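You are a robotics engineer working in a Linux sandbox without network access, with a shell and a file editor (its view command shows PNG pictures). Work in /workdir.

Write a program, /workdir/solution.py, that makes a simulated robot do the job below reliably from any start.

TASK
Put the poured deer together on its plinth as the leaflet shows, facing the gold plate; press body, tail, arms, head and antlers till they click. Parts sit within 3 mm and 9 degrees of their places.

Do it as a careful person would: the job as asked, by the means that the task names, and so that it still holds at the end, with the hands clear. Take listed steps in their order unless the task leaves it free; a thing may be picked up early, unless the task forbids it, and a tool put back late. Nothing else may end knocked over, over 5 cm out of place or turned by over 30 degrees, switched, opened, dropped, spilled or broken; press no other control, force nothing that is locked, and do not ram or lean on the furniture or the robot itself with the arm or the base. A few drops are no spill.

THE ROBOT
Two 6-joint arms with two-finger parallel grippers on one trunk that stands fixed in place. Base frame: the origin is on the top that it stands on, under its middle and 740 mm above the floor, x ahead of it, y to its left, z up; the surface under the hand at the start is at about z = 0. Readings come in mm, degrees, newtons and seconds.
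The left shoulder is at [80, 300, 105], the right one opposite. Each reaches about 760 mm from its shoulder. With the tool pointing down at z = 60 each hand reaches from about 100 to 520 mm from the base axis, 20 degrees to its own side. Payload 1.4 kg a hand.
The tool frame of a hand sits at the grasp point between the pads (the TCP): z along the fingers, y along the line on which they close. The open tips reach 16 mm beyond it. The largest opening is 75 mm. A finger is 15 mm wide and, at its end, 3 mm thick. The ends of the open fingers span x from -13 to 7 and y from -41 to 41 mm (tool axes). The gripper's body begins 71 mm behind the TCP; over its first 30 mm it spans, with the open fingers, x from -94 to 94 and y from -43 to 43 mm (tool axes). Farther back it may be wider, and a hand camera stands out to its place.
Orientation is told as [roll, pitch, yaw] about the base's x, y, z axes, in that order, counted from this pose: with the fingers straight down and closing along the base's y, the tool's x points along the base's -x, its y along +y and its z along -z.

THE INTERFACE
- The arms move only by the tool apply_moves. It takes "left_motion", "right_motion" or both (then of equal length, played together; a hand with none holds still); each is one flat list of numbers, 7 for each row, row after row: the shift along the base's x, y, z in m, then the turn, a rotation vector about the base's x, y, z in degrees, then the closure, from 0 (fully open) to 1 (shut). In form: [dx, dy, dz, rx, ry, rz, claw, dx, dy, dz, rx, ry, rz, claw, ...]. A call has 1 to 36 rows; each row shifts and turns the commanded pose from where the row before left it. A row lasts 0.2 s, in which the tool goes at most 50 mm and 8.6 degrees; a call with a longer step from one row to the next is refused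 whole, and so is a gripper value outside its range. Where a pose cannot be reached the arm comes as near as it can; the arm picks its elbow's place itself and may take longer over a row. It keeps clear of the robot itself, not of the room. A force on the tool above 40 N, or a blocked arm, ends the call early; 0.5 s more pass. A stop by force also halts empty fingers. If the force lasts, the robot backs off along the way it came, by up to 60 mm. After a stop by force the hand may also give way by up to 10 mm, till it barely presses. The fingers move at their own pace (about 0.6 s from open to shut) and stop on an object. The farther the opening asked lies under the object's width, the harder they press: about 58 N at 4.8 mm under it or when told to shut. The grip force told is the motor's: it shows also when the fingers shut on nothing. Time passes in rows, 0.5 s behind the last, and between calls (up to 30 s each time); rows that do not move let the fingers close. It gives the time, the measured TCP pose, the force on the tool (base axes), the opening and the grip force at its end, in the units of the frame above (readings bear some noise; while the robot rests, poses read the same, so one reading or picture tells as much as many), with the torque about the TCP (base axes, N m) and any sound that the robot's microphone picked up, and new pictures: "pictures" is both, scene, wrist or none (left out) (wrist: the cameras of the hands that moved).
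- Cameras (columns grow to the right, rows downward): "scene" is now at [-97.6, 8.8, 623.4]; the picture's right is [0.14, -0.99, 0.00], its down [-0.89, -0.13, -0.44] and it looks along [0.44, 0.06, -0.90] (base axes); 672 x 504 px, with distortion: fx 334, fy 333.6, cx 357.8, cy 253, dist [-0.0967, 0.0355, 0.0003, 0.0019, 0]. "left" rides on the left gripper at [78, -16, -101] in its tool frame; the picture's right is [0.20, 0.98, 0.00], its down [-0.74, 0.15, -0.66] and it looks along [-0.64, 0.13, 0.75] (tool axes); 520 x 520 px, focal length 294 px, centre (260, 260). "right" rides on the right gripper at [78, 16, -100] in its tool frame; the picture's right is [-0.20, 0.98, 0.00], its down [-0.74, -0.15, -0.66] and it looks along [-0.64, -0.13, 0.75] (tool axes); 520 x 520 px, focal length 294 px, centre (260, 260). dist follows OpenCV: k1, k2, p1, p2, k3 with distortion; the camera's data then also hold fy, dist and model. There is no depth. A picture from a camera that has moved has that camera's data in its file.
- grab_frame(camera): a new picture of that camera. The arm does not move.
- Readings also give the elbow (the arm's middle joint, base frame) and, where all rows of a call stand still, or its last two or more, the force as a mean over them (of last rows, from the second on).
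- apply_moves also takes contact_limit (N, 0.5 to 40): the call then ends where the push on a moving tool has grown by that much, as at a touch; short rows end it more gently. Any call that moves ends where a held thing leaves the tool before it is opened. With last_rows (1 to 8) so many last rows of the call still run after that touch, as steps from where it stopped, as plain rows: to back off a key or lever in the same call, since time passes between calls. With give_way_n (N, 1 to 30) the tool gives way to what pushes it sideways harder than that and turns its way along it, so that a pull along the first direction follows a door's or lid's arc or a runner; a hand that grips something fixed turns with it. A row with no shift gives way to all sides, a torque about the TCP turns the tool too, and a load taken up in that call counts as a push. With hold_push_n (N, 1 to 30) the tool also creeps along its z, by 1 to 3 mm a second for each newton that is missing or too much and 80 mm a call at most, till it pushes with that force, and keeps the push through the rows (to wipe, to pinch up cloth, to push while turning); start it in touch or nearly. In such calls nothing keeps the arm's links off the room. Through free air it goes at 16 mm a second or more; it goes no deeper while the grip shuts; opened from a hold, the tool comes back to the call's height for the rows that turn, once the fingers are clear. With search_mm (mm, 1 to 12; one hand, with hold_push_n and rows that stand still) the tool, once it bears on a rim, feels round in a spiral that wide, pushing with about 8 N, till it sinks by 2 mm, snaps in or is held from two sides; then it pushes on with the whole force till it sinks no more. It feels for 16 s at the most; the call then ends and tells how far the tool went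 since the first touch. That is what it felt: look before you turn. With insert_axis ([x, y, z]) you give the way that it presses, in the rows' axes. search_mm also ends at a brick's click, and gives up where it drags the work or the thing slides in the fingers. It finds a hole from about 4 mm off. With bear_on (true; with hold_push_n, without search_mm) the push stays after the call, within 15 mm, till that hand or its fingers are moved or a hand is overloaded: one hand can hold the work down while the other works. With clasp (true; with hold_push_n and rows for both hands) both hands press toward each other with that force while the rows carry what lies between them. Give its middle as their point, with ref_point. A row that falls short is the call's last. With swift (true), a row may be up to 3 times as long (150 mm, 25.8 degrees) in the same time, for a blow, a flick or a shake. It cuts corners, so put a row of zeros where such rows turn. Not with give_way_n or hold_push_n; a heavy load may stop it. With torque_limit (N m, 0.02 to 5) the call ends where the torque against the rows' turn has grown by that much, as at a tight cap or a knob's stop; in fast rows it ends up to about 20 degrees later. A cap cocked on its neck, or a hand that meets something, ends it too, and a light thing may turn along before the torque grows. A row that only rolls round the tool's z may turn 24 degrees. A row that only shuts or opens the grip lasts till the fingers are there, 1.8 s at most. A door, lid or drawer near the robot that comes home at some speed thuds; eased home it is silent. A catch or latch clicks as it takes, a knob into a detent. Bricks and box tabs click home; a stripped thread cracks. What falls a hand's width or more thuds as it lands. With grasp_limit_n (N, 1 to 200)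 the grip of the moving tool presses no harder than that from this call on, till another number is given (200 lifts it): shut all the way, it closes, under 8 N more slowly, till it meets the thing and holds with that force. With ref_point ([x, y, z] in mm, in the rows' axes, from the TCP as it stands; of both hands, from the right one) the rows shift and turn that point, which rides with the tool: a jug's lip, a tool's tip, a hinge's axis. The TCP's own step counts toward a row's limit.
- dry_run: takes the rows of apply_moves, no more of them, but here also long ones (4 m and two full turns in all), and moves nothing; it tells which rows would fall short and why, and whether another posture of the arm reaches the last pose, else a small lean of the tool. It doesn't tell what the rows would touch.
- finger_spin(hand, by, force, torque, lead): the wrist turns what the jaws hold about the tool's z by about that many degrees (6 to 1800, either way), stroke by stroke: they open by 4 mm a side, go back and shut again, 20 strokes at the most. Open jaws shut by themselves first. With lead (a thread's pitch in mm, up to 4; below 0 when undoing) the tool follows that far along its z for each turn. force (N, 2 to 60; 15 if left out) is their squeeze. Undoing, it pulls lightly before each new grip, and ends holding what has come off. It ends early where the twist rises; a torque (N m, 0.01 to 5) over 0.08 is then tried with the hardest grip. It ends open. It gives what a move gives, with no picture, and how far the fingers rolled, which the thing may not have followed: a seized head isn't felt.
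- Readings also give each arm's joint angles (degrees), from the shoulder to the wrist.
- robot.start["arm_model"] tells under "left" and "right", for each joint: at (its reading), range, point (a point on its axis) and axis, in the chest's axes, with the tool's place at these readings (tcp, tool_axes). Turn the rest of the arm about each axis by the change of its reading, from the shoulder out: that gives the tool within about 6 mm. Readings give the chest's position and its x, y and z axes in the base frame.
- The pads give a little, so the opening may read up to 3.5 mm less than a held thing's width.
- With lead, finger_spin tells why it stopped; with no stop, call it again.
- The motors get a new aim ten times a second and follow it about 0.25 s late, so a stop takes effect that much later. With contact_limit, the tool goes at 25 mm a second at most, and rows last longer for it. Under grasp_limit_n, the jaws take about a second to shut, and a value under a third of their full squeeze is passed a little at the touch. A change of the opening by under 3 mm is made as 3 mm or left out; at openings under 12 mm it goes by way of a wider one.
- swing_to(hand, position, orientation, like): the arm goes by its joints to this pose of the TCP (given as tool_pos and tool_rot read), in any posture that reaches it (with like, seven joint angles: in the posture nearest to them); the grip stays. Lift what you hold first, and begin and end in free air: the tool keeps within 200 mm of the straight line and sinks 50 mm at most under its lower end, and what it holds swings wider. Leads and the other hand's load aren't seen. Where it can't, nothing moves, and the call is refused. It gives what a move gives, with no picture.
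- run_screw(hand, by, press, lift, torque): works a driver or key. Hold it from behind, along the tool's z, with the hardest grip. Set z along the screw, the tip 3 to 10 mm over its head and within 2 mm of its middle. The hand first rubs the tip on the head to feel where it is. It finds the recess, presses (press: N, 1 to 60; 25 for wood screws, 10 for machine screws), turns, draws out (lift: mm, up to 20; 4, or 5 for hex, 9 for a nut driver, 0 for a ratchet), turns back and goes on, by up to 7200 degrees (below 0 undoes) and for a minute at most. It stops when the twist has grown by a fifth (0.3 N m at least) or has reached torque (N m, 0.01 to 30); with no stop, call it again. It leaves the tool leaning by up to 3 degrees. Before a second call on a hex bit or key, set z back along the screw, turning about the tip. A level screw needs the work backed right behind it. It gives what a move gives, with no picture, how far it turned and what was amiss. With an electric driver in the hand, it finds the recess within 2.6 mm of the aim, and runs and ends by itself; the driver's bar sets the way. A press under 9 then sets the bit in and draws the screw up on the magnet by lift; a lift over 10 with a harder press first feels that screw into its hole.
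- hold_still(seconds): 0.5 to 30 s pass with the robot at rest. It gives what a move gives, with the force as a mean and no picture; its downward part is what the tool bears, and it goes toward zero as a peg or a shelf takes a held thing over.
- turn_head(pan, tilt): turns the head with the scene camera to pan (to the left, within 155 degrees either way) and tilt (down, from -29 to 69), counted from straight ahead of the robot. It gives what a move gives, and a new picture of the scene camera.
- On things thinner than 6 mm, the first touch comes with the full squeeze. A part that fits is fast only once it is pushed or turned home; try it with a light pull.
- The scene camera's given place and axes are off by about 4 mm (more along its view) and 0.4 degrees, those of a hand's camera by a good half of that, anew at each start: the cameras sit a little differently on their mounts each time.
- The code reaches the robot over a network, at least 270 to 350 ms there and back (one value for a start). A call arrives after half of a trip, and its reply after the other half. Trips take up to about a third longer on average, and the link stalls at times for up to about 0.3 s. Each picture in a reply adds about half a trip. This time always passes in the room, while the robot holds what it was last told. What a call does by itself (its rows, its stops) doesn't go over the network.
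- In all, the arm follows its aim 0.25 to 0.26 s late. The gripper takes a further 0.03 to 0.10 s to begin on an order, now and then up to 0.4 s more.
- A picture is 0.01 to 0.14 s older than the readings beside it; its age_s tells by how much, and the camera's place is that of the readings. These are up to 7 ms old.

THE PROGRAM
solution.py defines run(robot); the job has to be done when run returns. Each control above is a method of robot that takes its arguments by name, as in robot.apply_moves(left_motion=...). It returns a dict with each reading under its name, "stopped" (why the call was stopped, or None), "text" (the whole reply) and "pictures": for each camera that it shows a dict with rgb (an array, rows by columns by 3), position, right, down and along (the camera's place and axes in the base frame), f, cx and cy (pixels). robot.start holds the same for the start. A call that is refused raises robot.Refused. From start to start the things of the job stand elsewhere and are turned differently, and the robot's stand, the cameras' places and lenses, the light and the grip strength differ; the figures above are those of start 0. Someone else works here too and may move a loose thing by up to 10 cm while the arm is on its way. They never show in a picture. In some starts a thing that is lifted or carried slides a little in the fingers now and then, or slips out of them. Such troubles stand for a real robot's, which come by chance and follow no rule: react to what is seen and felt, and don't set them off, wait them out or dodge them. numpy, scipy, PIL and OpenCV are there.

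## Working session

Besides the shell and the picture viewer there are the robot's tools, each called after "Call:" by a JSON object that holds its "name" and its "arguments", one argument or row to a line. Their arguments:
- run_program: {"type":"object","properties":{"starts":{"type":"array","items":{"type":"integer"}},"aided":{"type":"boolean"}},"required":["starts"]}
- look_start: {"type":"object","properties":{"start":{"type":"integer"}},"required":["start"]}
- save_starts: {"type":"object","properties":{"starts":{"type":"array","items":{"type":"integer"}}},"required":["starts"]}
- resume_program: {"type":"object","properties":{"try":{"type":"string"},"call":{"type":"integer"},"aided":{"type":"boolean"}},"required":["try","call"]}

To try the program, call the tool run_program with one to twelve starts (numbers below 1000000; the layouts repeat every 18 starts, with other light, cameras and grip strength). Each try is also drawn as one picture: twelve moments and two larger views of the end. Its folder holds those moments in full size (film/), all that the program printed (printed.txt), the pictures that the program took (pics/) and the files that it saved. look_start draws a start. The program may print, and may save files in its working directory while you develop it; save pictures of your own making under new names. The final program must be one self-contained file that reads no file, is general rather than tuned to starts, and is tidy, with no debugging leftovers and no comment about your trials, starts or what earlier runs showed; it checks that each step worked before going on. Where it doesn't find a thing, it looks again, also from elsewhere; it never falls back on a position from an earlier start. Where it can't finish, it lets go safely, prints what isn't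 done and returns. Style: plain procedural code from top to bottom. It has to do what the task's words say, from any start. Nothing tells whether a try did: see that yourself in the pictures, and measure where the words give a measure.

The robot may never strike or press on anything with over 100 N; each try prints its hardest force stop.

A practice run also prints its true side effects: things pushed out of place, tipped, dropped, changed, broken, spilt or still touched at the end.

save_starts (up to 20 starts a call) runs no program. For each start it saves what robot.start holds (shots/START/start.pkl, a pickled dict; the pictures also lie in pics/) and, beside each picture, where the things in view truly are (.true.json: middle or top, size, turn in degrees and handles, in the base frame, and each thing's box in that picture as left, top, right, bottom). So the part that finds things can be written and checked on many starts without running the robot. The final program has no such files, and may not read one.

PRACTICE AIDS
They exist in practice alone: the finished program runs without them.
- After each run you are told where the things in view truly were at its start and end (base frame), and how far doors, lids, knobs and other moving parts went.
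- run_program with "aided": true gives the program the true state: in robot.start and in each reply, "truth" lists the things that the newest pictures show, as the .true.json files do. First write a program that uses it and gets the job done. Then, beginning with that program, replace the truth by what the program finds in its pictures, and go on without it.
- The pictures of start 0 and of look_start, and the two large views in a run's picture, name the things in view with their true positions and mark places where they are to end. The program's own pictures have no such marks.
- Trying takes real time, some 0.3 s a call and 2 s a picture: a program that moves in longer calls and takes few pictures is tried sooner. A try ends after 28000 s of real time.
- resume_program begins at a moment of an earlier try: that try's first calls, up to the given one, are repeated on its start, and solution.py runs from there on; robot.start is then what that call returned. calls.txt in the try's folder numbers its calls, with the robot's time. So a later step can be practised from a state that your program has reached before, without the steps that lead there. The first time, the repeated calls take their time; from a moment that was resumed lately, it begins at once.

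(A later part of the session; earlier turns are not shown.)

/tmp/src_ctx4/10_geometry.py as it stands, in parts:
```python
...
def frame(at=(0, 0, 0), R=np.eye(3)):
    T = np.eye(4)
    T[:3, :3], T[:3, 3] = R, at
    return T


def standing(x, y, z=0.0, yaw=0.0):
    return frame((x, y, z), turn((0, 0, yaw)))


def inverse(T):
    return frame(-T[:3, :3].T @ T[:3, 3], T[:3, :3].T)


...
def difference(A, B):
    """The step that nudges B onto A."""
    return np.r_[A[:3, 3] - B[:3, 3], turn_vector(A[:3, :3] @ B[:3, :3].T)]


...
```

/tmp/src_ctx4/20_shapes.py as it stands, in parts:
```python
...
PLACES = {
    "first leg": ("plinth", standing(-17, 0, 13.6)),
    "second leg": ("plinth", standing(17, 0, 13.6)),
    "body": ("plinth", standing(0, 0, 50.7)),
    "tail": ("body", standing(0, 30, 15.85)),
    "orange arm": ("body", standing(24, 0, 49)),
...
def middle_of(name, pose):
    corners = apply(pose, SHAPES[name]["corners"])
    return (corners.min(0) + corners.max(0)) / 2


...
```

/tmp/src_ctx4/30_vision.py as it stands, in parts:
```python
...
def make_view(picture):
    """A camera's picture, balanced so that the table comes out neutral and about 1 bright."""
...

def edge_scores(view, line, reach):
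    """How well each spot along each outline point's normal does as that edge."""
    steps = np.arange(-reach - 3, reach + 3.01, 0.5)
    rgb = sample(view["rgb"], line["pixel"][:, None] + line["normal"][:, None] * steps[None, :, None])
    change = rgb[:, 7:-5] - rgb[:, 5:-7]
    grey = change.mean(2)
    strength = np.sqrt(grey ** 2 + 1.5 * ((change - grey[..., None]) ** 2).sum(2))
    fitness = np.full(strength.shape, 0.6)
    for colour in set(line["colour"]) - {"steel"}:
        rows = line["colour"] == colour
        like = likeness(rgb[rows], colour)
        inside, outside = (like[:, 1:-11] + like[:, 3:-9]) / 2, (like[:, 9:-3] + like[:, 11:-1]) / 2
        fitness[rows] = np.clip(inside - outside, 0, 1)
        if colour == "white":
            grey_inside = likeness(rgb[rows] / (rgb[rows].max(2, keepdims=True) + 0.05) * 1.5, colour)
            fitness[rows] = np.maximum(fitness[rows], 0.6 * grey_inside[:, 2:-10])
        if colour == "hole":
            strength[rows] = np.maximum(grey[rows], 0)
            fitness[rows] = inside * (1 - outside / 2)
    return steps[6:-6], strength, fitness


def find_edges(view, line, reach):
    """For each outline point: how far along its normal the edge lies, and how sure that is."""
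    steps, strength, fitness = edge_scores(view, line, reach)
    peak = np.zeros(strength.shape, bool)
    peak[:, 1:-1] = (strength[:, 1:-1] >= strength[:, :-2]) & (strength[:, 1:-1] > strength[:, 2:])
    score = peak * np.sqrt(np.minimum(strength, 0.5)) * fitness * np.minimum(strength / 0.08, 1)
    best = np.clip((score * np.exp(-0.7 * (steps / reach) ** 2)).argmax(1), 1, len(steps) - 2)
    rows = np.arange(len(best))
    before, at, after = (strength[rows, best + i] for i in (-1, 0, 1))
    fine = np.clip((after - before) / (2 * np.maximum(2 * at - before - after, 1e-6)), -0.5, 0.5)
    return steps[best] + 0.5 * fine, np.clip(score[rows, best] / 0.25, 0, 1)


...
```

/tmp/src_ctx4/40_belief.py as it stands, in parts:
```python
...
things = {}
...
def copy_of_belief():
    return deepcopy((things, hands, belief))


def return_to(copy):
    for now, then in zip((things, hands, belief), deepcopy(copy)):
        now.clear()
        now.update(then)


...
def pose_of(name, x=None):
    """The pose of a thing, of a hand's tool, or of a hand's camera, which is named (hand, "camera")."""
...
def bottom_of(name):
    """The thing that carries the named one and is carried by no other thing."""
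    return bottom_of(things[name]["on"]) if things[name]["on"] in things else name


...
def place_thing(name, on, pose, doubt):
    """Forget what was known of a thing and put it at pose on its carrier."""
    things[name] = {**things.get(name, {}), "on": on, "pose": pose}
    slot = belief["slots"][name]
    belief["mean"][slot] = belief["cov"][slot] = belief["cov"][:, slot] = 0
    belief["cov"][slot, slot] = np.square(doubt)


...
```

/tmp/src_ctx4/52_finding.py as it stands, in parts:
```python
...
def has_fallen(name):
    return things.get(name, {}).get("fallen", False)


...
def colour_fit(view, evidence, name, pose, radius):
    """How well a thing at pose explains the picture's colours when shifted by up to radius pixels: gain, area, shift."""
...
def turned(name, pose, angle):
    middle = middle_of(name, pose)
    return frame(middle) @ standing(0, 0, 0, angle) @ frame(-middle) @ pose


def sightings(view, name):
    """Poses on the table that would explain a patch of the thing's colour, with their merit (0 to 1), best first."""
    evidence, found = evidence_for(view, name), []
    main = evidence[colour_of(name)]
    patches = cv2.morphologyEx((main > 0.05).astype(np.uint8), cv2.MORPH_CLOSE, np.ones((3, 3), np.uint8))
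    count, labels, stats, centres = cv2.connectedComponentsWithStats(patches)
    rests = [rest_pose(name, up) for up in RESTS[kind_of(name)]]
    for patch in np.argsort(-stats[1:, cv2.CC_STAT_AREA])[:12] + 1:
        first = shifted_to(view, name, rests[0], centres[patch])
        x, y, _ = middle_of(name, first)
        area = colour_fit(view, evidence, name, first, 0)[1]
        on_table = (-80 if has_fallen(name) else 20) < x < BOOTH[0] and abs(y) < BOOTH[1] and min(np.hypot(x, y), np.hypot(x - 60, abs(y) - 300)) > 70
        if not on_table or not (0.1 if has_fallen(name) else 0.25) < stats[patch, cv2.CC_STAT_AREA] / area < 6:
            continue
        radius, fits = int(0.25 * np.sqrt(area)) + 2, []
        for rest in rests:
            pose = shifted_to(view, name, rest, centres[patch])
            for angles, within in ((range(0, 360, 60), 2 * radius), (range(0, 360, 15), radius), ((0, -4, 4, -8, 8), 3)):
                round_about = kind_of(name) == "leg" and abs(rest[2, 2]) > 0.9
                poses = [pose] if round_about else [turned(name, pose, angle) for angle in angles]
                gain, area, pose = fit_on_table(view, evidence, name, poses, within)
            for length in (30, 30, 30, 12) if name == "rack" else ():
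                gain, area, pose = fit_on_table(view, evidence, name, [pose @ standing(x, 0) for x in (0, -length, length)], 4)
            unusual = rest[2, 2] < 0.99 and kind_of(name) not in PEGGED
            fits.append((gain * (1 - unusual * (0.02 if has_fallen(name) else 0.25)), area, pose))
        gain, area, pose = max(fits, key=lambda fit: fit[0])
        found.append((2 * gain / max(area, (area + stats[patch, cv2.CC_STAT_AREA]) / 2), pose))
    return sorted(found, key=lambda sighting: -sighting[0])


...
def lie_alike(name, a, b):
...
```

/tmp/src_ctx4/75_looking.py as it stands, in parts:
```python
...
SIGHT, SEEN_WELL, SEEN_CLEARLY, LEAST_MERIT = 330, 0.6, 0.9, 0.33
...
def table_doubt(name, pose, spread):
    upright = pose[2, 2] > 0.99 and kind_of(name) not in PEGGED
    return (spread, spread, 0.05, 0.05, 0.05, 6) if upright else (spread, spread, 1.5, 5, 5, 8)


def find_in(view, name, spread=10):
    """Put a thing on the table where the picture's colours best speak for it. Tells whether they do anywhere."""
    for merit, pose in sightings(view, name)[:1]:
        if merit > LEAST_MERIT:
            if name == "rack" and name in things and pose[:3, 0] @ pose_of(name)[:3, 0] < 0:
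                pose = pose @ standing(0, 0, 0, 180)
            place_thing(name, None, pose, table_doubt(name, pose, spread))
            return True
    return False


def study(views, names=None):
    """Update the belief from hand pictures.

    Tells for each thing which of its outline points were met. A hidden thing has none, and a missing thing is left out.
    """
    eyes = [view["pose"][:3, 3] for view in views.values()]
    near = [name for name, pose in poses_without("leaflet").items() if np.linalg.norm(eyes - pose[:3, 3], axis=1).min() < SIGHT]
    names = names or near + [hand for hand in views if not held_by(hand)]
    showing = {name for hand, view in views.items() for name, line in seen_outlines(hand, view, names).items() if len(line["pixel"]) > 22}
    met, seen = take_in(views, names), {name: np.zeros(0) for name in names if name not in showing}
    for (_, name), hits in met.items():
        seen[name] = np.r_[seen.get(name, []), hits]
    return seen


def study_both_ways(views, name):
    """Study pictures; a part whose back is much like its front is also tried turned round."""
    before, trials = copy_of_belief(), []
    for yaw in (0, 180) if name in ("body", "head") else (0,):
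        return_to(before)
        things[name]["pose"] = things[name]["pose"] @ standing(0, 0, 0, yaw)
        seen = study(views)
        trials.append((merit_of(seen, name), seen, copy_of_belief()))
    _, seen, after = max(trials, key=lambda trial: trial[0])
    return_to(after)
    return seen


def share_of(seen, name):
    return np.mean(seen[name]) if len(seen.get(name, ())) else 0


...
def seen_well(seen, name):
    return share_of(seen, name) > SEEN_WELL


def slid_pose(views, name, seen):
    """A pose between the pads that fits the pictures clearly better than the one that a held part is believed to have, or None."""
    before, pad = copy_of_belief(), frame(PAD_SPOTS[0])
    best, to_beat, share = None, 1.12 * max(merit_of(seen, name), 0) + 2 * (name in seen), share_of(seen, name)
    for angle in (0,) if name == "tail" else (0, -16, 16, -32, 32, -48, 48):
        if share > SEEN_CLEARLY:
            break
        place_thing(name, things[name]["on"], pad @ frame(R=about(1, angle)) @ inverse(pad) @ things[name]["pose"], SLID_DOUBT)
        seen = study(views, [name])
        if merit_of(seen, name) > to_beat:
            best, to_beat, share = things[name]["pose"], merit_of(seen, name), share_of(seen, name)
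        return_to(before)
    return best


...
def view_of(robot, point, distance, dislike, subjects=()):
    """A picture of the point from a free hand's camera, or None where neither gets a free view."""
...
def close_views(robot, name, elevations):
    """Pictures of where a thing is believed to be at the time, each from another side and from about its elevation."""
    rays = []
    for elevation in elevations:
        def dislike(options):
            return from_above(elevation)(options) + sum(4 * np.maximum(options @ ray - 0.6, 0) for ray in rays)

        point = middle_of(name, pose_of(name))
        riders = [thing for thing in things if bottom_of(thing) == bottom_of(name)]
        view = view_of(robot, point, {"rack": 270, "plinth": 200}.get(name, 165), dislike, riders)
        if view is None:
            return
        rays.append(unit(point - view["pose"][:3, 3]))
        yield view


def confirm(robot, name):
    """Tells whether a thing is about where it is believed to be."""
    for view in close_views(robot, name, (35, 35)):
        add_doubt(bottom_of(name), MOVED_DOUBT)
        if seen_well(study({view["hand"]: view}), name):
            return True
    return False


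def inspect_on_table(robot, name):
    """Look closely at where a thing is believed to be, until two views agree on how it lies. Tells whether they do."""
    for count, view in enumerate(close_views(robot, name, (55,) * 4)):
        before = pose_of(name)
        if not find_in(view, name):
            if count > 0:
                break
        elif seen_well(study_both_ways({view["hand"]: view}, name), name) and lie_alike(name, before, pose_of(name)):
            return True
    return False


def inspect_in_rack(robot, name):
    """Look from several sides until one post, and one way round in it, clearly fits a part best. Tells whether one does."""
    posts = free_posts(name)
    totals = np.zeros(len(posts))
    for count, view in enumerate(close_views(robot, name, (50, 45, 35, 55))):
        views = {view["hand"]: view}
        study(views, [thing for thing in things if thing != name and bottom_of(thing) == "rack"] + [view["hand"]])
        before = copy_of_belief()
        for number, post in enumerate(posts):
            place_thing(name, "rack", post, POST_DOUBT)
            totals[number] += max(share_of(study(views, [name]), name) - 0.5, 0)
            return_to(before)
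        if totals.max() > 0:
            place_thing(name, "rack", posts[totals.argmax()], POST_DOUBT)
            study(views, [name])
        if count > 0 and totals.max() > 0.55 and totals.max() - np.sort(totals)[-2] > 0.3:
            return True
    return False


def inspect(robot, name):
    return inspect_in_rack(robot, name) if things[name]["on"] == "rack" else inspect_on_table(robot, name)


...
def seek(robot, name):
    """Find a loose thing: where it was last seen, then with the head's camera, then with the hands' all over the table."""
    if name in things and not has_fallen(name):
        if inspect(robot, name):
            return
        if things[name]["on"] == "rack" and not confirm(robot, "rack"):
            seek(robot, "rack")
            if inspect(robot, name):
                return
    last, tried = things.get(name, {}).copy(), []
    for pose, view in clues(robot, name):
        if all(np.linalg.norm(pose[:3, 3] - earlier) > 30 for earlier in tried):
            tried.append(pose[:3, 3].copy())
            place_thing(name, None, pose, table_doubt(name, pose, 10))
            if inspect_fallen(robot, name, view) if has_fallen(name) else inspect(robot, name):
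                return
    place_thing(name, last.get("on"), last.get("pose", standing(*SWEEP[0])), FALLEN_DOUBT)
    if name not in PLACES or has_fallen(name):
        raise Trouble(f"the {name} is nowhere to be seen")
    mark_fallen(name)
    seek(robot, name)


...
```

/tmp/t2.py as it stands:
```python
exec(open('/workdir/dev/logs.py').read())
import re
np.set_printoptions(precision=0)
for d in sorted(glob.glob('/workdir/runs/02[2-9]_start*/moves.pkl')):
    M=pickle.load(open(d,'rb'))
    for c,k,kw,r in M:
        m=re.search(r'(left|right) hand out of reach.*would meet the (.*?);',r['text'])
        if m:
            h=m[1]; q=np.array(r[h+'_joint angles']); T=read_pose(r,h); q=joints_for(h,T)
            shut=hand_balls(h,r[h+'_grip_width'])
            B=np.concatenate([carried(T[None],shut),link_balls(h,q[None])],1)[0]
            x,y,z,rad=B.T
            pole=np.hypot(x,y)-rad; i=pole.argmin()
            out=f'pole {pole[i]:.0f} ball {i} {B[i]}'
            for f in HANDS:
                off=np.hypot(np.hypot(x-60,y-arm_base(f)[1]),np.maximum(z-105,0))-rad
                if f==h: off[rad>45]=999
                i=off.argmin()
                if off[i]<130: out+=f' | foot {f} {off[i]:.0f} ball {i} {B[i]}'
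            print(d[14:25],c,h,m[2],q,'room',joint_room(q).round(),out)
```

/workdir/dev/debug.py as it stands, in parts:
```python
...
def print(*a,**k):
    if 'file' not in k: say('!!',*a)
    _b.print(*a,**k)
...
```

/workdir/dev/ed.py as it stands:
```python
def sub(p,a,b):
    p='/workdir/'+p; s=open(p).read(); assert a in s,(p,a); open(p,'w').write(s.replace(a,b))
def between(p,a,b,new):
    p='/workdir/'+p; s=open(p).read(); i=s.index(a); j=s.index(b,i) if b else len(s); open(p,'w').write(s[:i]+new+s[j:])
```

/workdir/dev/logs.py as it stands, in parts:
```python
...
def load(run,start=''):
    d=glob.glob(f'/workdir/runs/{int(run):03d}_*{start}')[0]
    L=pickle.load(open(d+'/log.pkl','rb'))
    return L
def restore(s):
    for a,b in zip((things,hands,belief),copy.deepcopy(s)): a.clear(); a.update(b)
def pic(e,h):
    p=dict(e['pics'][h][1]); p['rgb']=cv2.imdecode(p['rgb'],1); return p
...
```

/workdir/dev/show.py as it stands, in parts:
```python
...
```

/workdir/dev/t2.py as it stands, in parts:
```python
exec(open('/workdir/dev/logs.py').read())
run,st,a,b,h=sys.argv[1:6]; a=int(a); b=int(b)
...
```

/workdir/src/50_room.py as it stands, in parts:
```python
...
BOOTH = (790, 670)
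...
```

```bash
cd /workdir; export OMP_NUM_THREADS=1 OPENBLAS_NUM_THREADS=1; cat > dev/t26.py <<'E'
exec(open('/workdir/dev/logs.py').read())
import inspect as _i
src=open('/workdir/src/30_vision.py').read()
old=edge_scores
s=src[src.index('def edge_scores'):src.index('def find_edges')].replace('def edge_scores','def edge_new').replace('''        if colour == "hole":''','''        if colour == "black":
            level = rgb[rows].mean(2) + 0.03
            contrast = (level[:, 9:-3] + level[:, 11:-1]) / (level[:, 1:-11] + level[:, 3:-9])
            fitness[rows] = np.maximum(fitness[rows], inside * np.clip(contrast - 1.3, 0, 0.8))
        if colour == "hole":''')
exec(s)
for d in sys.argv[1:]:
    L=pickle.load(open(d+'/log.pkl','rb'))
    sh=np.array([e['met']['plinth'].mean() for e in L if len(e['met'].get('plinth',()))])
    es=[e for e in L if len(e['met'].get('plinth',()))]
    print(d,len(sh),np.percentile(sh,[0,10,50]))
    for e in [es[i] for i in list(np.argsort(sh)[:3])+[np.argsort(sh)[len(sh)//2]]]:
        out=[]
        for f in (old,edge_new):
            edge_scores=f; restore(e['before'])
            views={h:{**make_view(pic(e,h)),'pose':pose_of((h,'camera')),'hand':h} for h in e['pics']}
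            seen=study(views); h=list(views)[0]
            out.append((share_of(seen,'plinth'),[round(float(share_of(seen,x)),2) for x in views],inverse(pose_of((h,'camera')))@pose_of('plinth')))
        print('  ',e['call'],'%.2f -> %.2f'%(out[0][0],out[1][0]),out[0][1],out[1][1],difference(out[1][2],out[0][2]))
E
python dev/t26.py runs/033_start136 runs/031_start11[3-9]; grep -n '"black"' src/*.py
```

```text
runs/033_start136 62 [0.54 0.6  0.79]
   308 0.54 -> 0.95 [0.71] [0.82] [ 0.01  0.04  0.15  0.02 -0.02 -0.  ]
   292 0.58 -> 0.95 [0.0] [0.0] [-0.    0.06  0.16  0.02 -0.03  0.01]
   311 0.58 -> 0.96 [0.86] [0.88] [ 0.01  0.02  0.09  0.01  0.01 -0.01]
   209 0.80 -> 0.97 [0.85, 0.0] [0.87, 0.0] [-0.05 -0.04  0.15 -0.02  0.01 -0.  ]
runs/031_start113 112 [0.46 0.64 0.94]
   315 0.46 -> 0.95 [0.78] [0.93] [ 0.08  0.19  0.08  0.   -0.01  0.  ]
   461 0.47 -> 1.00 [0.0] [0.0] [ 0.02 -0.04  0.01 -0.    0.    0.01]
   273 0.49 -> 0.84 [0.81] [0.81] [-0.16 -0.    0.74  0.02 -0.36  0.09]
   372 0.94 -> 0.99 [0.85] [0.85] [-0.01  0.    0.01 -0.   -0.01 -0.01]
runs/031_start114 72 [0.62 0.73 0.92]
   201 0.62 -> 0.99 [0.0, 0.74] [0.0, 0.74] [ 0.13 -0.08 -0.04  0.01 -0.01  0.08]
   203 0.63 -> 0.97 [0.0, 0.65] [0.0, 0.67] [ 0.06 -0.05 -0.08  0.01  0.01  0.05]
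   297 0.64 -> 0.86 [0.91] [0.93] [-0.02  0.01  0.01  0.    0.   -0.  ]
   205 0.93 -> 0.93 [0.0, 0.78] [0.0, 0.79] [-0.   -0.01 -0.    0.    0.    0.  ]
runs/031_start115 77 [0.48 0.65 0.86]
   341 0.48 -> 0.62 [0.0] [0.0] [-0.03  0.03 -0.   -0.01  0.02 -0.02]
   177 0.56 -> 0.61 [0.87] [0.94] [-0.    0.01  0.   -0.    0.    0.  ]
   439 0.59 -> 0.71 [0.89, 0.88] [0.89, 0.89] [-0.01 -0.01  0.    0.01 -0.01 -0.  ]
   66 0.86 -> 0.91 [0.0, 0.63] [0.0, 0.63] [-0.01  0.03  0.05 -0.01 -0.    0.02]
runs/031_start116 101 [0.51 0.65 0.86]
   491 0.51 -> 0.51 [0.0] [0.0] [0. 0. 0. 0. 0. 0.]
   175 0.57 -> 0.57 [0.93] [0.94] [-0.  0. -0. -0.  0.  0.]
   186 0.57 -> 0.88 [0.53] [0.82] [-0.16  0.04  0.1  -0.03 -0.   -0.02]
   134 0.86 -> 0.88 [0.0] [0.0] [ 0.    0.    0.    0.   -0.02  0.01]
runs/031_start117 105 [0.5  0.76 0.93]
   204 0.50 -> 0.50 [0.89] [0.92] [-0. -0.  0.  0. -0.  0.]
   180 0.56 -> 0.56 [0.0] [0.0] [0. 0. 0. 0. 0. 0.]
   180 0.56 -> 0.56 [0.0] [0.0] [0. 0. 0. 0. 0. 0.]
   133 0.93 -> 0.98 [0.5, 0.83] [0.5, 0.82] [ 0.01 -0.03  0.01  0.04  0.02  0.01]
runs/031_start118 81 [0.47 0.63 0.83]
   32 0.47 -> 0.89 [0.92] [0.95] [-0.01 -0.02 -0.01 -0.    0.01  0.01]
   32 0.48 -> 0.89 [0.92] [0.95] [-0.01 -0.01  0.03  0.01  0.01 -0.  ]
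   261 0.54 -> 0.94 [0.66] [0.78] [ 0.02  0.08  0.21  0.02 -0.11  0.03]
   409 0.83 -> 0.96 [0.85, 0.91] [0.85, 0.91] [-0.   -0.01  0.01 -0.   -0.   -0.  ]
runs/031_start119 74 [0.58 0.65 0.79]
   56 0.58 -> 0.74 [0.0] [0.0] [ 0.    0.07  0.08 -0.07  0.02 -0.03]
   50 0.59 -> 0.73 [0.83] [0.84] [-0.01  0.07  0.02  0.01  0.02 -0.03]
   90 0.61 -> 0.76 [0.0] [0.0] [-0.01  0.07  0.1  -0.01  0.07 -0.07]
   123 0.79 -> 0.90 [0.0] [0.0] [-0.03  0.02  0.05 -0.    0.01 -0.02]
src/20_shapes.py:13:    return make_shape([("black", loft((0, 53), (11.5, 53), (13.6, 50.9), n=96)), *pins],
src/20_shapes.py:145:    return make_shape([("black", np.array(a + b)) for a, b in zip(cuts, cuts[1:])])
src/30_vision.py:70:    if colour in ("black", "hole"):
```

```bash
cd /workdir; export OMP_NUM_THREADS=1 OPENBLAS_NUM_THREADS=1; python - <<'E'
exec(open('/workdir/dev/ed.py').read())
sub('src/30_vision.py','''        if colour == "hole":
            strength''','''        if colour == "black":
            level = rgb[rows].mean(2) + 0.03
            contrast = (level[:, 9:-3] + level[:, 11:-1]) / (level[:, 1:-11] + level[:, 3:-9])
            fitness[rows] = np.maximum(fitness[rows], inside * np.clip(contrast - 1.3, 0, 0.8))
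        if colour == "hole":
            strength''')
E
python dev/show.py 31 116 plinth 100 491 175; cp view/a.png view/b.png; python dev/show.py 31 117 plinth 100 204 180; python - <<'E'
import cv2,numpy as np
a=cv2.imread('/workdir/view/a.png'); b=cv2.imread('/workdir/view/b.png'); print(a.shape,b.shape)
w=max(a.shape[1],b.shape[1]); P=lambda x:cv2.copyMakeBorder(x,0,0,0,w-x.shape[1],0)
im=np.vstack([P(b),P(a)]); cv2.imwrite('/workdir/view/a.png',cv2.resize(im,None,fx=0.7,fy=0.7,interpolation=cv2.INTER_AREA))
E
```

```text
(520, 1040, 3) (520, 1040, 3)
```

View /workdir/view/a.png

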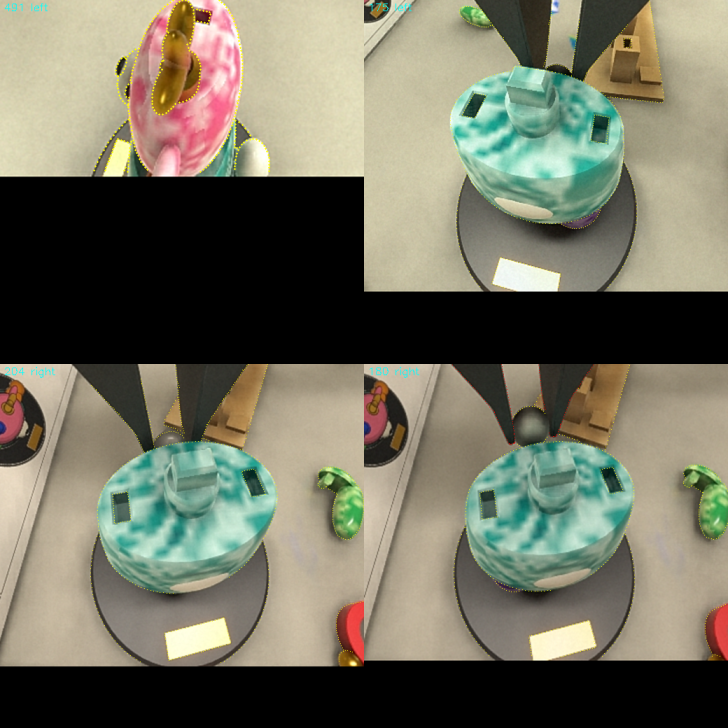

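```bash
cd /workdir; export OMP_NUM_THREADS=1 OPENBLAS_NUM_THREADS=1; python - <<'E'
exec(open('/workdir/dev/ed.py').read())
between('src/75_looking.py','def study_both_ways(','def slid_pose(','''def stack_on(name):
    """A thing, and with one that stands on the table all that it bears."""
    return [thing for thing in things if name in (thing, bottom_of(thing))]


def study_rivals(views, name, earlier):
    """Study pictures with a thing as just sighted, and in the poses that it is easily mistaken in; keep what fits best."""
    before, poses, trials = copy_of_belief(), [pose_of(name)], []
    if name in ("body", "head"):
        poses.append(poses[0] @ standing(0, 0, 0, 180))
    if len(stack_on(name)) > 1:
        poses += [frame(poses[0][:3, 3], earlier[:3, :3]), earlier]
    for pose in poses:
        return_to(before)
        things[name]["pose"] = pose
        seen = study(views)
        trials.append((merit_of(seen, name), seen, copy_of_belief()))
    _, seen, after = max(trials, key=lambda trial: trial[0])
    return_to(after)
    return seen


def share_of(seen, name):
    return np.mean(seen[name]) if len(seen.get(name, ())) else 0


def merit_of(seen, name):
    """How many more points than have to be are met on the outlines of a thing and of what it bears."""
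    return sum(np.sum(seen.get(thing, 0) - SEEN_WELL) for thing in stack_on(name))


''')
sub('src/75_looking.py','if seen_well(study({view["hand"]: view}), name):','if merit_of(study({view["hand"]: view}), name) > 0:')
sub('src/75_looking.py','elif seen_well(study_both_ways({view["hand"]: view}, name), name) and lie_alike(name, before, pose_of(name)):','elif merit_of(study_rivals({view["hand"]: view}, name, before), name) > 0 and lie_alike(name, before, pose_of(name)):')
sub('src/75_looking.py','''        riders = [thing for thing in things if bottom_of(thing) == bottom_of(name)]
        view = view_of(robot, point, {"rack": 270, "plinth": 200}.get(name, 165), dislike, riders)''','''        view = view_of(robot, point, {"rack": 270, "plinth": 200}.get(name, 165), dislike, stack_on(bottom_of(name)))''')
sub('src/75_looking.py','''[thing for thing in things if thing != name and bottom_of(thing) == "rack"] + [view["hand"]])''','''[thing for thing in stack_on("rack") if thing != name] + [view["hand"]])''')
sub('src/75_looking.py','''    if name in things and not has_fallen(name):
        if inspect(robot, name):''','''    last, tried = deepcopy(things.get(name, {})), []
    if name in things and not has_fallen(name):
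        if inspect(robot, name):''')
sub('src/75_looking.py','''    last, tried = things.get(name, {}).copy(), []
''','')
sub('src/52_finding.py','''def sightings(view, name):''','''def could_lie_at(name, pose):
    """Tells whether a pose is on the table and clear of the robot's trunk and feet."""
    x, y, _ = middle_of(name, pose)
    near_robot = min(np.hypot(x, y), np.hypot(x - 60, abs(y) - 300)) < (70 if name in PLACES else 100)
    return (-80 if has_fallen(name) else 20) < x < BOOTH[0] and abs(y) < BOOTH[1] and not near_robot


def sightings(view, name):''')
sub('src/52_finding.py','''        x, y, _ = middle_of(name, first)
        area = colour_fit(view, evidence, name, first, 0)[1]
        on_table = (-80 if has_fallen(name) else 20) < x < BOOTH[0] and abs(y) < BOOTH[1] and min(np.hypot(x, y), np.hypot(x - 60, abs(y) - 300)) > 70
        if not on_table or not''','''        area = colour_fit(view, evidence, name, first, 0)[1]
        if not could_lie_at(name, first) or not''')
sub('src/52_finding.py','''        found.append((2 * gain / max(area, (area + stats[patch, cv2.CC_STAT_AREA]) / 2), pose))
''','''        if could_lie_at(name, pose):
            found.append((2 * gain / max(area, (area + stats[patch, cv2.CC_STAT_AREA]) / 2), pose))
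''')
E
grep -n "seen_well\|study_both\|import" src/*.py dev/debug.py; sed -n 60,142p src/40_belief.py; sed -n 183,300p src/52_finding.py
```

```text
src/10_geometry.py:1:import re
src/10_geometry.py:2:from copy import deepcopy
src/10_geometry.py:3:from functools import cache, lru_cache
src/10_geometry.py:4:from itertools import product
src/10_geometry.py:6:import cv2
src/10_geometry.py:7:import numpy as np
src/10_geometry.py:8:from scipy.ndimage import map_coordinates
src/10_geometry.py:9:from scipy.sparse.csgraph import dijkstra
src/10_geometry.py:10:from scipy.spatial import ConvexHull
src/10_geometry.py:11:from scipy.spatial.transform import Rotation
dev/debug.py:2:import pickle as _pickle, time as _time, copy as _copy, traceback as _tb
dev/debug.py:7:import builtins as _b
dev/debug.py:94:    say('real time',int(_time.time()-DBG['t0']),'cpu',int(_time.process_time()),'MB',__import__('resource').getrusage(0).ru_maxrss//1024)


def arm_error(hand):
    return belief["mean"][hands[hand]["slot"]]


def joints_at(hand, T):
    """The true joint angles at which the tool truly is at T[..., 4, 4]."""
    return joints_for(hand, inverse(base_error(hand, arm_error(hand))) @ nudged(T, -arm_error(hand)[WOBBLE]))


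def reading_at(hand, q):
    """The pose that is read when the joints truly are at q."""
    return tool_at(hand, q - bent_joints(hand, q - bent_joints(hand, q, arm_error(hand)), arm_error(hand)))


def pose_of(name, x=None):
    """The pose of a thing, of a hand's tool, or of a hand's camera, which is named (hand, "camera")."""
    x = belief["mean"] if x is None else x
    if name is None:
        return np.eye(4)
    if name in HANDS:
        return true_tool(name, x)
    if isinstance(name, tuple):
        hand = hands[name[0]]
        return true_tool(name[0], x) @ nudged(hand["mount"], x[hand["slot"]][MOUNT])
    return pose_of(things[name]["on"], x) @ nudged(things[name]["pose"], x[belief["slots"][name]])


def poses_without(*names):
    return {name: pose_of(name) for name in things if name not in names}


def bottom_of(name):
    """The thing that carries the named one and is carried by no other thing."""
    return bottom_of(things[name]["on"]) if things[name]["on"] in things else name


def slots_of(name):
    if name is None:
        return np.zeros(0, int)
    if name in HANDS or isinstance(name, tuple):
        return hands[name if name in HANDS else name[0]]["slot"]
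    return np.r_[belief["slots"][name], slots_of(things[name]["on"])]


def pose_slopes(name):
    """How the pose changes with each entry of the belief: shift and turn about the base frame's origin."""
    if name in things:
        slopes = pose_slopes(things[name]["on"])
        varied = belief["slots"][name]
    else:
        slopes = np.zeros((6, len(belief["mean"])))
        varied = slots_of(name)
    back = inverse(pose_of(name))
    for i in varied:
        x = belief["mean"].copy()
        x[i] += 0.01
        D = pose_of(name, x) @ back
        slopes[:, i] = np.r_[D[:3, 3], D[2, 1], D[0, 2], D[1, 0]] / 0.01
    return slopes


def place_thing(name, on, pose, doubt):
    """Forget what was known of a thing and put it at pose on its carrier."""
    things[name] = {**things.get(name, {}), "on": on, "pose": pose}
    slot = belief["slots"][name]
    belief["mean"][slot] = belief["cov"][slot] = belief["cov"][:, slot] = 0
    belief["cov"][slot, slot] = np.square(doubt)


def add_doubt(name, doubt):
    slot = belief["slots"][name]
    belief["cov"][slot, slot] += np.square(doubt)


def fade_wobble(hand):
    """What the model of the arm leaves unexplained changes as the arm moves on."""
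    step = difference(hands[hand]["read"], hands[hand]["looked"])
    kept = 0.97 * np.exp(-np.linalg.norm(step * (1, 1, 1, 3, 3, 3)) / 150)
    slot = hands[hand]["slot"][WOBBLE]
    belief["mean"][slot] *= kept
    belief["cov"][slot] *= kept


def likeliest_post(view, name):
    """The post and turn in the rack that best explain a part's colour."""
    evidence, rack = evidence_for(view, name, "rack"), pose_of("rack")
    return max(free_posts(name), key=lambda pose: colour_fit(view, evidence, name, rack @ pose, 4)[0])


def crossing(views, pixels):
    """The point that lies nearest to the lines of sight through a pixel of each view."""
    eyes, rays = np.array([(view["pose"][:3, 3], pixel_ray(view, pixel)) for view, pixel in zip(views, pixels)]).transpose(1, 0, 2)
    across = np.eye(3) - rays[:, :, None] * rays[:, None]
    return np.linalg.lstsq(np.vstack(across), np.einsum("nij,nj->ni", across, eyes).ravel(), rcond=None)[0]


def resting_points(name, near):
    """Points on a grid about near at which the middle of a part could lie, on the table or on other things."""
    x, y = np.meshgrid(*[np.arange(-100, 101, 4) + at for at in near[:2]])
    points = np.concatenate([np.c_[x.ravel(), y.ravel(), np.full(x.size, z)] for z in range(4, 240, 4)])
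    sizes = np.ptp(SHAPES[name]["corners"], axis=0)
    gaps = gaps_to_things(np.c_[points, np.zeros(len(points))][:, None], poses_without(name), sizes.max())
    return points[(gaps > -12) & (gaps < 0.55 * sizes.max())]


def colour_shares(view, name, points, slack):
    """For each point, how much of a part's colour shows about it, or about a point up to slack mm from it (0 to 1)."""
    scale = pixels_per_mm(view, middle_of(name, pose_of(name)))
    width = np.sort(np.ptp(SHAPES[name]["corners"], axis=0))[:2].mean() * 0.8
    shares = cv2.blur(np.maximum(2 * view["evidence"][colour_of(name)], 0), (int(width * scale) | 1,) * 2)
    shares = cv2.dilate(shares, np.ones((int(2 * slack * scale) | 1,) * 2, np.uint8))
    return map_coordinates(shares, project(view, apply(inverse(view["pose"]), points))[:, ::-1].T, order=1)


def fit_in_space(views, name, R, middle, reach):
    """How well a part turned by R explains all the views when shifted by up to reach mm: gain (mm^2), R and its middle."""
    pose, gain, pixels = frame(middle, R) @ frame(-middle_of(name, np.eye(4))), 0, []
    for view in views:
        point = apply(inverse(view["pose"]), middle)
        scale = pixels_per_mm(view, middle)
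        best, _, shift = colour_fit(view, view["evidence"], name, pose, int(reach * scale) + 1)
        gain += max(best, 0) / scale ** 2
        pixels.append(project(view, point) + shift)
    return gain, R, crossing(views, pixels)


def sightings_in_space(views, name, middle):
    """The poses near the point middle, any way up, that explain several views best and are unlike each other; each with its merit."""
    chance = np.random.default_rng(0)
    turns = [about(2, yaw) @ rest_pose(name, up)[:3, :3] for up in RESTS[kind_of(name)] for yaw in range(0, 360, 15)]
    fits = [fit_in_space(views, name, R, middle, 12) for R in [*turns, *Rotation.random(600, random_state=chance).as_matrix()]]
    for keep, swing, reach in ((30, 10, 6), (18, 6, 4), (12, 3.5, 2.5), (8, 2, 2)):
        starts, fits = unlike_fits(name, fits)[:keep], []
        for _, R, middle in starts:
            fit = fit_in_space(views, name, R, middle, reach)
            for _ in range(10):
                trial = fit_in_space(views, name, turn(chance.normal(0, swing, 3)) @ fit[1], fit[2], reach)
                fit = max(fit, trial, key=lambda fit: fit[0])
            fits.append(fit)
    fits = unlike_fits(name, fits)[:5]
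    return [(gain / (fits[0][0] + 1), frame(middle, R) @ frame(-middle_of(name, np.eye(4)))) for gain, R, middle in fits]


def unlike_fits(name, fits):
    """The fits, best first, without those that are turned much like a better one."""
    kept = []
    for fit in sorted(fits, key=lambda fit: -fit[0])[:150]:
        if not any(lie_alike(name, frame(R=fit[1]), frame(R=better[1])) for better in kept):
            kept.append(fit)
    return kept


def lie_alike(name, a, b):
    step = difference(a, b)
    if kind_of(name) == "leg":
        step[3:] = angle_between(a[:3, 2], b[:3, 2]), 0, 0
    if name == "collar" and a[:3, 2] @ b[:3, 2] < 0:
        step = difference(a, b @ COLLAR_OVER)
    if name == "rack":
        step[5] = wrapped(2 * step[5]) / 2
    return np.linalg.norm(step[:3]) < 30 and np.linalg.norm(step[3:]) < 25


def bore_vote(view, T):
    """Above 0 if a picture says that the collar, taken to be at T in the camera's frame, is the other way up.

    Only its underside has a chamfer, which widens the bore there.
    """
    eye, rims = inverse(T)[:3, 3], []
    top = eye[2] > 6
    for side, radii in ((0, np.linspace(7.5, 12.5, 51)), (180, np.linspace(18.3, 13.3, 51))):
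        points = radii[:, None, None] * about(2, heading(eye) + side + np.arange(-30, 31, 3))[..., 0] + (0, 0, 12 * top)
        rgb = sample(view["rgb"], project(view, apply(T, points)))
        red = np.median(rgb[..., 0] - rgb[..., 1:].mean(-1), axis=1)
        beside, on = red[:8].mean(), red[-8:].mean()
        if on - beside < 0.2 or not 0.5 < abs(unit(eye)[2]) < 0.92:
            return 0
        rims.append(radii[-1] + (radii[0] - radii[-1]) * np.clip((red - beside) / (on - beside), 0, 1).mean())
    return np.clip(sum(rims) - 15.8 - 9.83, -0.4, 0.4) * (1 if top else -1)


def sighting_of_leaflet(view):
    """The pose at which the rim of the leaflet lies best on edges of the picture, and its merit."""
    grey = np.log(cv2.GaussianBlur(view["rgb"].mean(2), (0, 0), 1.0))
    slopes = np.dstack(np.gradient(grey)[::-1]) * open_pixels(view, pieces_without("leaflet"))[..., None]
    rim = np.vstack([np.linspace(a, b, 14)[1:-1] for a, b in zip(LEAFLET_RIM, np.roll(LEAFLET_RIM, -1, 0))])
    best, steps = np.array([600.0, 0, -90]), (np.arange(-200, 201, 6), np.arange(-480, 481, 6), np.arange(-36, 37, 2))
    for blur in (1.5, 0.5):
        strength = cv2.GaussianBlur(np.clip(np.abs(slopes) / 0.025, 0, 1).astype(np.float32), (0, 0), blur)
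        spots, fits = np.array(list(product(best[0] + steps[0], best[1] + steps[1], [0]))), []
        for yaw in best[2] + steps[2]:
            points = apply(inverse(view["pose"]), spots[:, None] + rim @ about(2, yaw).T)
            met = cv2.remap(strength, project(view, points).astype(np.float32), None, cv2.INTER_LINEAR).reshape(len(spots), 4, -1, 2)
            merit = (met[:, ::2, :, 1].mean((1, 2)) + met[:, 1::2, :, 0].mean((1, 2))) / 2
            fits.append((merit.max(), np.r_[spots[merit.argmax(), :2], yaw]))
        merit, best = max(fits, key=lambda fit: fit[0])
        steps = (np.arange(-8, 9, 2), np.arange(-8, 9, 2), np.arange(-2, 2.1, 0.5))
    return merit, standing(*best[:2], 0, best[2])
```

```bash
cd /workdir; export OMP_NUM_THREADS=1 OPENBLAS_NUM_THREADS=1; cat > dev/t27.py <<'E'
import pickle,glob,numpy as np,sys
for d in sorted(sum([glob.glob(f'/workdir/runs/{r}_start*') for r in sys.argv[1:]],[])):
    try: M=pickle.load(open(d+'/moves.pkl','rb'))
    except Exception: continue
    last={}
    for c,k,kw,r in M:
        for t in r.get('truth') or ():
            n=t['name']
            if n in ('figure plinth','figure parts rack','deer body','deer head','bell collar','deer leaflet'):
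                p=np.array(t['centre']); 
                if n in last and np.linalg.norm(p-last[n][0])>15 and abs(p[2]-last[n][0][2])<1 and p[2]<40: print(d[-12:],c,n,last[n][0],p,last[n][1],t.get('yaw'))
                last[n]=(p,t.get('yaw'))
E
python dev/t27.py 028 029 030 031
```

```text
/029_start17 61 bell collar [313. 127.   6.] [293. 117.   6.] -91.0 -99.0
s/029_start9 162 bell collar [333. -71.   6.] [313. -83.   6.] 121.0 129.0
030_start100 116 deer body [138. 209.  37.] [228. 241.  37.] -167.0 -172.0
030_start101 76 deer body [450. 448.  37.] [503. 378.  37.] -75.0 -76.0
030_start107 29 deer head [484. 442.  23.] [424. 492.  23.] 140.0 139.0
030_start108 11 figure parts rack [344. -90.  22.] [ 356. -263.   22.] -91.0 -93.0
030_start108 37 figure parts rack [ 356. -264.   22.] [ 359. -226.   22.] -93.0 -98.0
031_start112 163 deer body [447. 299.  29.] [459. 322.  29.] -150.0 -154.0
```

```bash
cd /workdir; export OMP_NUM_THREADS=1 OPENBLAS_NUM_THREADS=1; python - <<'E'
exec(open('/workdir/dev/ed.py').read())
between('src/75_looking.py','def find_in(','def study(','''def note_sighting(name, pose, spread=10):
    """Put a thing where it was sighted. The rack does not turn round, and parts on the plinth may hide how that is turned."""
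    if name == "rack" and name in things and pose[:3, 0] @ pose_of(name)[:3, 0] < 0:
        pose = pose @ standing(0, 0, 0, 180)
    if name == "plinth" and len(stack_on(name)) > 1:
        pose = frame(pose[:3, 3], pose_of(name)[:3, :3])
    place_thing(name, None, pose, table_doubt(name, pose, spread))


def find_in(view, name, spread=10):
    """Put a thing on the table where the picture's colours best speak for it. Tells whether they do anywhere."""
    for merit, pose in sightings(view, name)[:1]:
        if merit > LEAST_MERIT:
            note_sighting(name, pose, spread)
            return True
    return False


''')
between('src/75_looking.py','def stack_on(','def study_rivals(','')
sub('src/75_looking.py','''        poses += [frame(poses[0][:3, 3], earlier[:3, :3]), earlier]
''','''        poses += [earlier, *(poses[0] @ standing(0, 0, 0, yaw) for yaw in (-20, 20))]
''')
sub('src/75_looking.py','''            place_thing(name, None, pose, table_doubt(name, pose, 10))
            if inspect_fallen''','''            note_sighting(name, pose)
            if inspect_fallen''')
sub('src/40_belief.py','''def slots_of(name):''','''def stack_on(name):
    """A thing, and with one that no other thing carries, all that it bears."""
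    return [thing for thing in things if name in (thing, bottom_of(thing))]


def slots_of(name):''')
E
sed -n 296,352p runs/033_start130/out.txt | cut -c1-220
```

```text
[469] !! head: the head had to be pushed to where it can be taken hold of
[478] look l left:88 plin:59 body:77 orar:95 coll:98 grar:98 sele:88 file:88
[480] look l left:88 plin:72 body:83 orar:96 sele:100 coll:94 tail:96 rack:97
[480] seek head
[482] clue head [142.9 218.4  23. ] scene
[487]   again head [0.35, 0.35, 0.35] up [0.55, 0.32, -0.77] moved [0. 0. 0. 0. 0. 0.]
[487]   again head [0.35, 0.35, 0.35] up [0.03, 0.93, -0.37] moved [0. 0. 0. 0. 0. 0.]
[487]   again head [0.35, 0.35, 0.35] up [0.86, -0.48, -0.16] moved [0. 0. 0. 0. 0. 0.]
[487]   again head [0.35, 0.35, 0.35] up [-0.62, 0.72, 0.32] moved [0. 0. 0. 0. 0. 0.]
[487]   again head [0.35, 0.35, 0.35] up [-0.9, 0.12, -0.41] moved [0. 0. 0. 0. 0. 0.]
[487]   settled 3 fit 0.35 lead 0.11
[487] FALLEN head False [135.5 207.3  33.3] up [0.55, 0.32, -0.77] tilt 140 low -0.5 None truth [([145.0, 217.0, 23.0], 0, -167.0)] 65s
[487] clue head [173.1 213.6  22.9] None
[492]   again head [0.94, 0.89, 0.9] up [-0.0, 0.0, 1.0] moved [ 0.7 -0.1 -1.5 -2.2 -1.  -0.2]
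[492]   again head [0.35, 0.67, 0.7] up [-0.48, 0.53, -0.69] moved [ 4.2  2.9 -7.  -2.2  6.1  2.4]
[492]   again head [0.64, 0.35, 0.35] up [-0.08, 0.81, -0.59] moved [-1.6 -1.1 -1.6  6.3 -6.9 -2.1]
[492]   again head [0.35, 0.35, 0.35] up [0.7, 0.58, -0.41] moved [0. 0. 0. 0. 0. 0.]
[492]   again head [0.59, 0.54, 0.53] up [0.17, 0.1, -0.98] moved [  0.    3.1  -0.8 -10.   -1.3   0.3]
[492]   settled 3 fit 0.92 lead 0.54
[492] FALLEN head True [144.4 214.7  22.7] up [-0.0, 0.0, 1.0] tilt 0 low -0.4 None truth [([145.0, 217.0, 23.0], 0, -167.0)] 65s
[492] plan head right to body 6.4 pad [ 1. -3. 22.] tilt 15 15 0s
[497] look r coll:77 right:94 head:93 orar:83 body:72 sele:82
[499] look r head:83 right:94 plin:99 orar:62 body:73 sele:92
[503] look r head:75 right:86 plin:98 body:100 sele:87
[507] grip head [-0.4  0.4  0.1 -0.  -0.   0.3] 53.0 59.4
[507] !! head: the fingers missed the head
[516] look l left:88 plin:61 body:77 coll:94 orar:98 sele:90 grar:96 file:95
[516] seek head
[518] clue head [140.2 225.5  23. ] scene
[527]   again head [0.89, 0.93, 0.91] up [0.0, 0.0, 1.0] moved [-0.4 -0.2  0.2  0.4  1.  -0.1]
[527]   again head [0.35, 0.76, 0.63] up [-0.57, 0.07, -0.82] moved [ 1.4 -2.2 -4.3  4.5  7.4 -2.3]
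[527]   again head [0.61, 0.7, 0.67] up [0.57, 0.02, -0.82] moved [ 0.3 -2.7 -1.1  8.7  0.2  1.2]
[527]   again head [0.49, 0.35, 0.35] up [-0.69, 0.68, -0.23] moved [-1.  -0.1  2.6 -0.4  3.5 -0.9]
[527]   again head [0.65, 0.35, 0.35] up [-0.48, 0.67, -0.56] moved [ 3.5  0.4 -3.6  2.4  4.4  9.1]
[527]   settled 3 fit 0.92 lead 0.82
[527] FALLEN head True [141.8 221.3  22.5] up [0.0, 0.0, 1.0] tilt 0 low -0.5 None truth [([143.0, 225.0, 23.0], 0, -166.0)] 64s
[527] plan head right to None 13.5 pad [ 0. -3. 22.] tilt 11 11 11s
[532] look r head:88 right:93 plin:98 sele:72 body:100
[534] look r body:94 head:85 right:65 plin:86
[543] grip head [ 0.1  0.2  0.2 -0.1 -0.  -0.1] 53.0 59.8
[544] look r body:95 head:83 right:75 plin:98
[552] grip head [-0.1 -0.6 -1.3 -0.2 -0.2  0. ] 53.0 60.1
[552] !! head: the fingers missed the head
[561] look l left:90 plin:59 body:81 coll:94 orar:98 sele:94 grar:98 file:91
[563] look l left:88 plin:70 body:89 orar:99 sele:94 coll:94 tail:96 rack:99
[563] seek head
[565] clue head [140.3 223.9  23. ] scene
[570]   again head [0.92, 0.94, 0.92] up [-0.0, 0.0, 1.0] moved [-0.8  2.  -2.5  2.8  2.7 -0. ]
[570]   again head [0.35, 0.35, 0.35] up [0.05, -0.01, 1.0] moved [0. 0. 0. 0. 0. 0.]
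[570]   again head [0.35, 0.35, 0.35] up [0.98, 0.17, 0.09] moved [0. 0. 0. 0. 0. 0.]
[570]   again head [0.35, 0.47, 0.47] up [0.75, 0.04, -0.66] moved [ 6.7 -2.9  1.8 -4.  17.3 12.9]
[570]   again head [0.35, 0.35, 0.35] up [0.73, 0.25, -0.63] moved [0. 0. 0. 0. 0. 0.]
[570]   settled 3 fit 0.93 lead 0.76
[570] FALLEN head True [142.7 219.3  22.9] up [-0.0, 0.0, 1.0] tilt 0 low -0.1 None truth [([144.0, 223.0, 23.0], 0, -167.0)] 69s
[570] plan head right to None 16.1 pad [ 0. -3. 22.] tilt 11 11 10s
[570] plan_shove head ('right', array([ 11.3, -64. ,   0. ]), np.float64(5.7))
[575] look r head:81 right:96
```

```bash
cd /workdir; export OMP_NUM_THREADS=1 OPENBLAS_NUM_THREADS=1; python dev/t2.py 33 130 500 509 right;  python dev/t2.py 33 130 540 553 right; python - <<'E'
import pickle
M=pickle.load(open('/workdir/runs/033_start130/moves.pkl','rb'))
for c,k,kw,r in M:
    if c in (507,): print(kw); print(r['text'][:900])
E
python dev/show.py 33 130 head 90 499 503 534 544
```

```text
500 2 [ 3. -0.  5.  1. -0. -0.] q [79. 46. 54. 62. 93. 67.] [130.4, 216.6, 69.4] room 16 gaps 10 11 19 [-0.4, 0.1, 1.1] 60.9
501 1 [ 1.  0.  2.  0.  0. -0.] q [78. 46. 54. 62. 93. 67.] [132.2, 216.4, 71.3] room 16 gaps 11 13 20 [0.8, 1.1, 0.0] 60.9
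502 4 [  2.   8. -26.   0.   0.   0.] q [78. 47. 57. 57. 93. 67.] [133.8, 224.9, 52.2] room 17 gaps 3 6 15 [0.3, 0.7, -0.2] 60.9
503 1 [0. 0. 0. 0. 0. 0.] q [78. 47. 57. 57. 93. 67.] [133.9, 224.9, 52.3] room 17 gaps 3 6 15 [-0.4, -0.1, -0.4] 60.9
504 2 [ 1. -1. -8. -1.  0.  0.] q [78. 47. 58. 56. 92. 67.] [136.0, 223.6, 42.0] room 18 gaps 1 9 19 [0.9, 2.4, 0.6] 60.9
505 1 [-1.  0.  2. -0. -0.  0.] q [78. 48. 57. 57. 92. 67.] [134.4, 224.5, 44.9] room 17 gaps 3 7 16 [-0.2, 1.4, -0.2] 60.9
506 1 [0. 0. 0. 0. 0. 0.] q [78. 48. 56. 58. 92. 67.] [134.2, 224.8, 46.3] room 17 gaps -4 13 20 [-0.5, -0.4, 0.8] 45.6
507 1 [0. 0. 0. 0. 0. 0.] q [78. 48. 56. 58. 92. 67.] [134.6, 224.4, 45.5] room 17 gaps 3 8 17 [0.3, -1.7, -0.7] 59.4
508 1 [0 0 0 0 0 0] q [78. 48. 56. 58. 92. 67.] [134.7, 224.4, 45.5] room 17 gaps 3 8 17 [0.5, -1.4, 0.4] 59.4
509 3 [0. 0. 0. 0. 0. 0.] q [78. 48. 56. 58. 92. 67.] [134.7, 224.4, 45.5] room 17 gaps 3 8 17 [0.1, -0.6, 0.0] 59.4
540 1 [ 1.  0.  3.  0. -0. -0.] q [76. 59. 37. 70. 83. 65.] [133.5, 232.0, 42.6] room 8 gaps 1 8 17 [0.6, 3.1, 0.0] 59.4
541 1 [-1.  0.  1.  0.  0.  0.] q [76. 59. 37. 70. 83. 65.] [132.6, 232.6, 44.8] room 7 gaps 3 7 16 [0.6, -0.5, -0.3] 59.4
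542 1 [0. 0. 0. 0. 0. 0.] q [76. 58. 37. 70. 83. 65.] [132.3, 232.3, 48.7] room 8 gaps -4 11 19 [1.0, -0.8, -0.2] 46.0
543 1 [0. 0. 0. 0. 0. 0.] q [76. 58. 37. 70. 83. 65.] [132.5, 232.4, 48.4] room 7 gaps 2 7 16 [0.7, -0.2, 0.6] 59.8
544 1 [0. 0. 0. 0. 0. 0.] q [76. 58. 37. 70. 83. 65.] [132.5, 232.4, 48.4] room 7 gaps 2 7 16 [-0.4, -1.2, 0.7] 59.8
545 1 [ 1. -0. -4. -0.  0.  0.] q [76. 59. 37. 70. 83. 65.] [132.9, 232.3, 43.3] room 8 gaps 3 7 17 [0.6, 2.4, -0.6] 59.8
546 1 [ 1.  0.  1.  0. -0.  0.] q [76. 59. 38. 70. 83. 64.] [133.4, 232.2, 41.9] room 8 gaps 2 8 17 [-1.4, -3.1, -1.2] 59.8
547 1 [ 0.  0.  2.  0. -0.  0.] q [76. 59. 37. 70. 83. 64.] [132.5, 232.7, 46.0] room 7 gaps 3 7 16 [-1.3, -3.3, 0.5] 59.8
548 1 [ 1. -0. -1. -0. -0. -0.] q [76. 59. 37. 70. 83. 64.] [131.6, 232.8, 44.4] room 8 gaps 3 6 15 [-0.1, 0.3, -0.6] 59.8
549 1 [ 1. -0.  0. -0.  0. -0.] q [76. 59. 36. 71. 83. 64.] [134.1, 232.5, 47.0] room 7 gaps 3 8 17 [-0.5, -0.1, 0.2] 59.8
550 1 [-0. -0. -1. -0.  0.  0.] q [76. 59. 37. 70. 83. 64.] [133.4, 231.7, 43.4] room 8 gaps 2 8 17 [0.0, 0.3, 0.9] 59.8
551 1 [0. 0. 0. 0. 0. 0.] q [76. 59. 36. 71. 83. 64.] [134.3, 232.1, 45.7] room 7 gaps -3 13 21 [0.4, -0.2, 0.5] 46.0
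552 1 [0. 0. 0. 0. 0. 0.] q [76. 59. 36. 71. 83. 64.] [134.1, 232.0, 45.0] room 7 gaps 3 8 17 [-0.1, -0.1, 0.1] 60.1
553 1 [0 0 0 0 0 0] q [76. 59. 36. 71. 83. 64.] [134.1, 232.0, 44.9] room 7 gaps 3 8 17 [0.1, 0.4, 0.6] 60.1
{'right_motion': [0.0, 0.0, 0.0, 0.0, 0.0, 0.0, 0.19959379763731055]}
time_s: 1648.7
left_tool_pos: [214.4, 519.0, 266.7]
left_tool_rot: [1.6, -45.5, 52.5]
left_force: [0.2, -0.1, 0.7]
left_mean force: [0.06, 0.01, 0.48]
left_torque: [-0.02, -0.01, -0.02]
left_grip_width: 75.0
left_grip_force: 0.0
left_joint angles: [-54.5, -25.3, 0.0, 100.0, 59.9, 90.2, -1.4]
left_elbow: [6.1, 224.0, 344.0]
right_tool_pos: [134.6, 224.4, 45.5]
right_tool_rot: [16.3, -9.0, 9.6]
right_force: [0.3, -1.7, -0.7]
right_mean force: [-0.07, -1.18, -0.22]
right_torque: [0.03, -0.05, 0.0]
right_grip_width: 59.4
right_grip_force: 0.0
right_joint angles: [78.2, 48.1, 0.0, 56.0, 57.5, 92.1, 66.9]
right_elbow: [104.0, -87.9, 282.2]
right joints allow a turn about the tool's z of: [30.0, -30.0]
chest position: [-0.2, -0.0, 104.8]
chest axes: [[1.0, 0.0, 0.0], [0.0, 1.0, 0.0], [0.0, 0.0, 1.0]]
head pan, tilt: [-1.7, 58.4]
```

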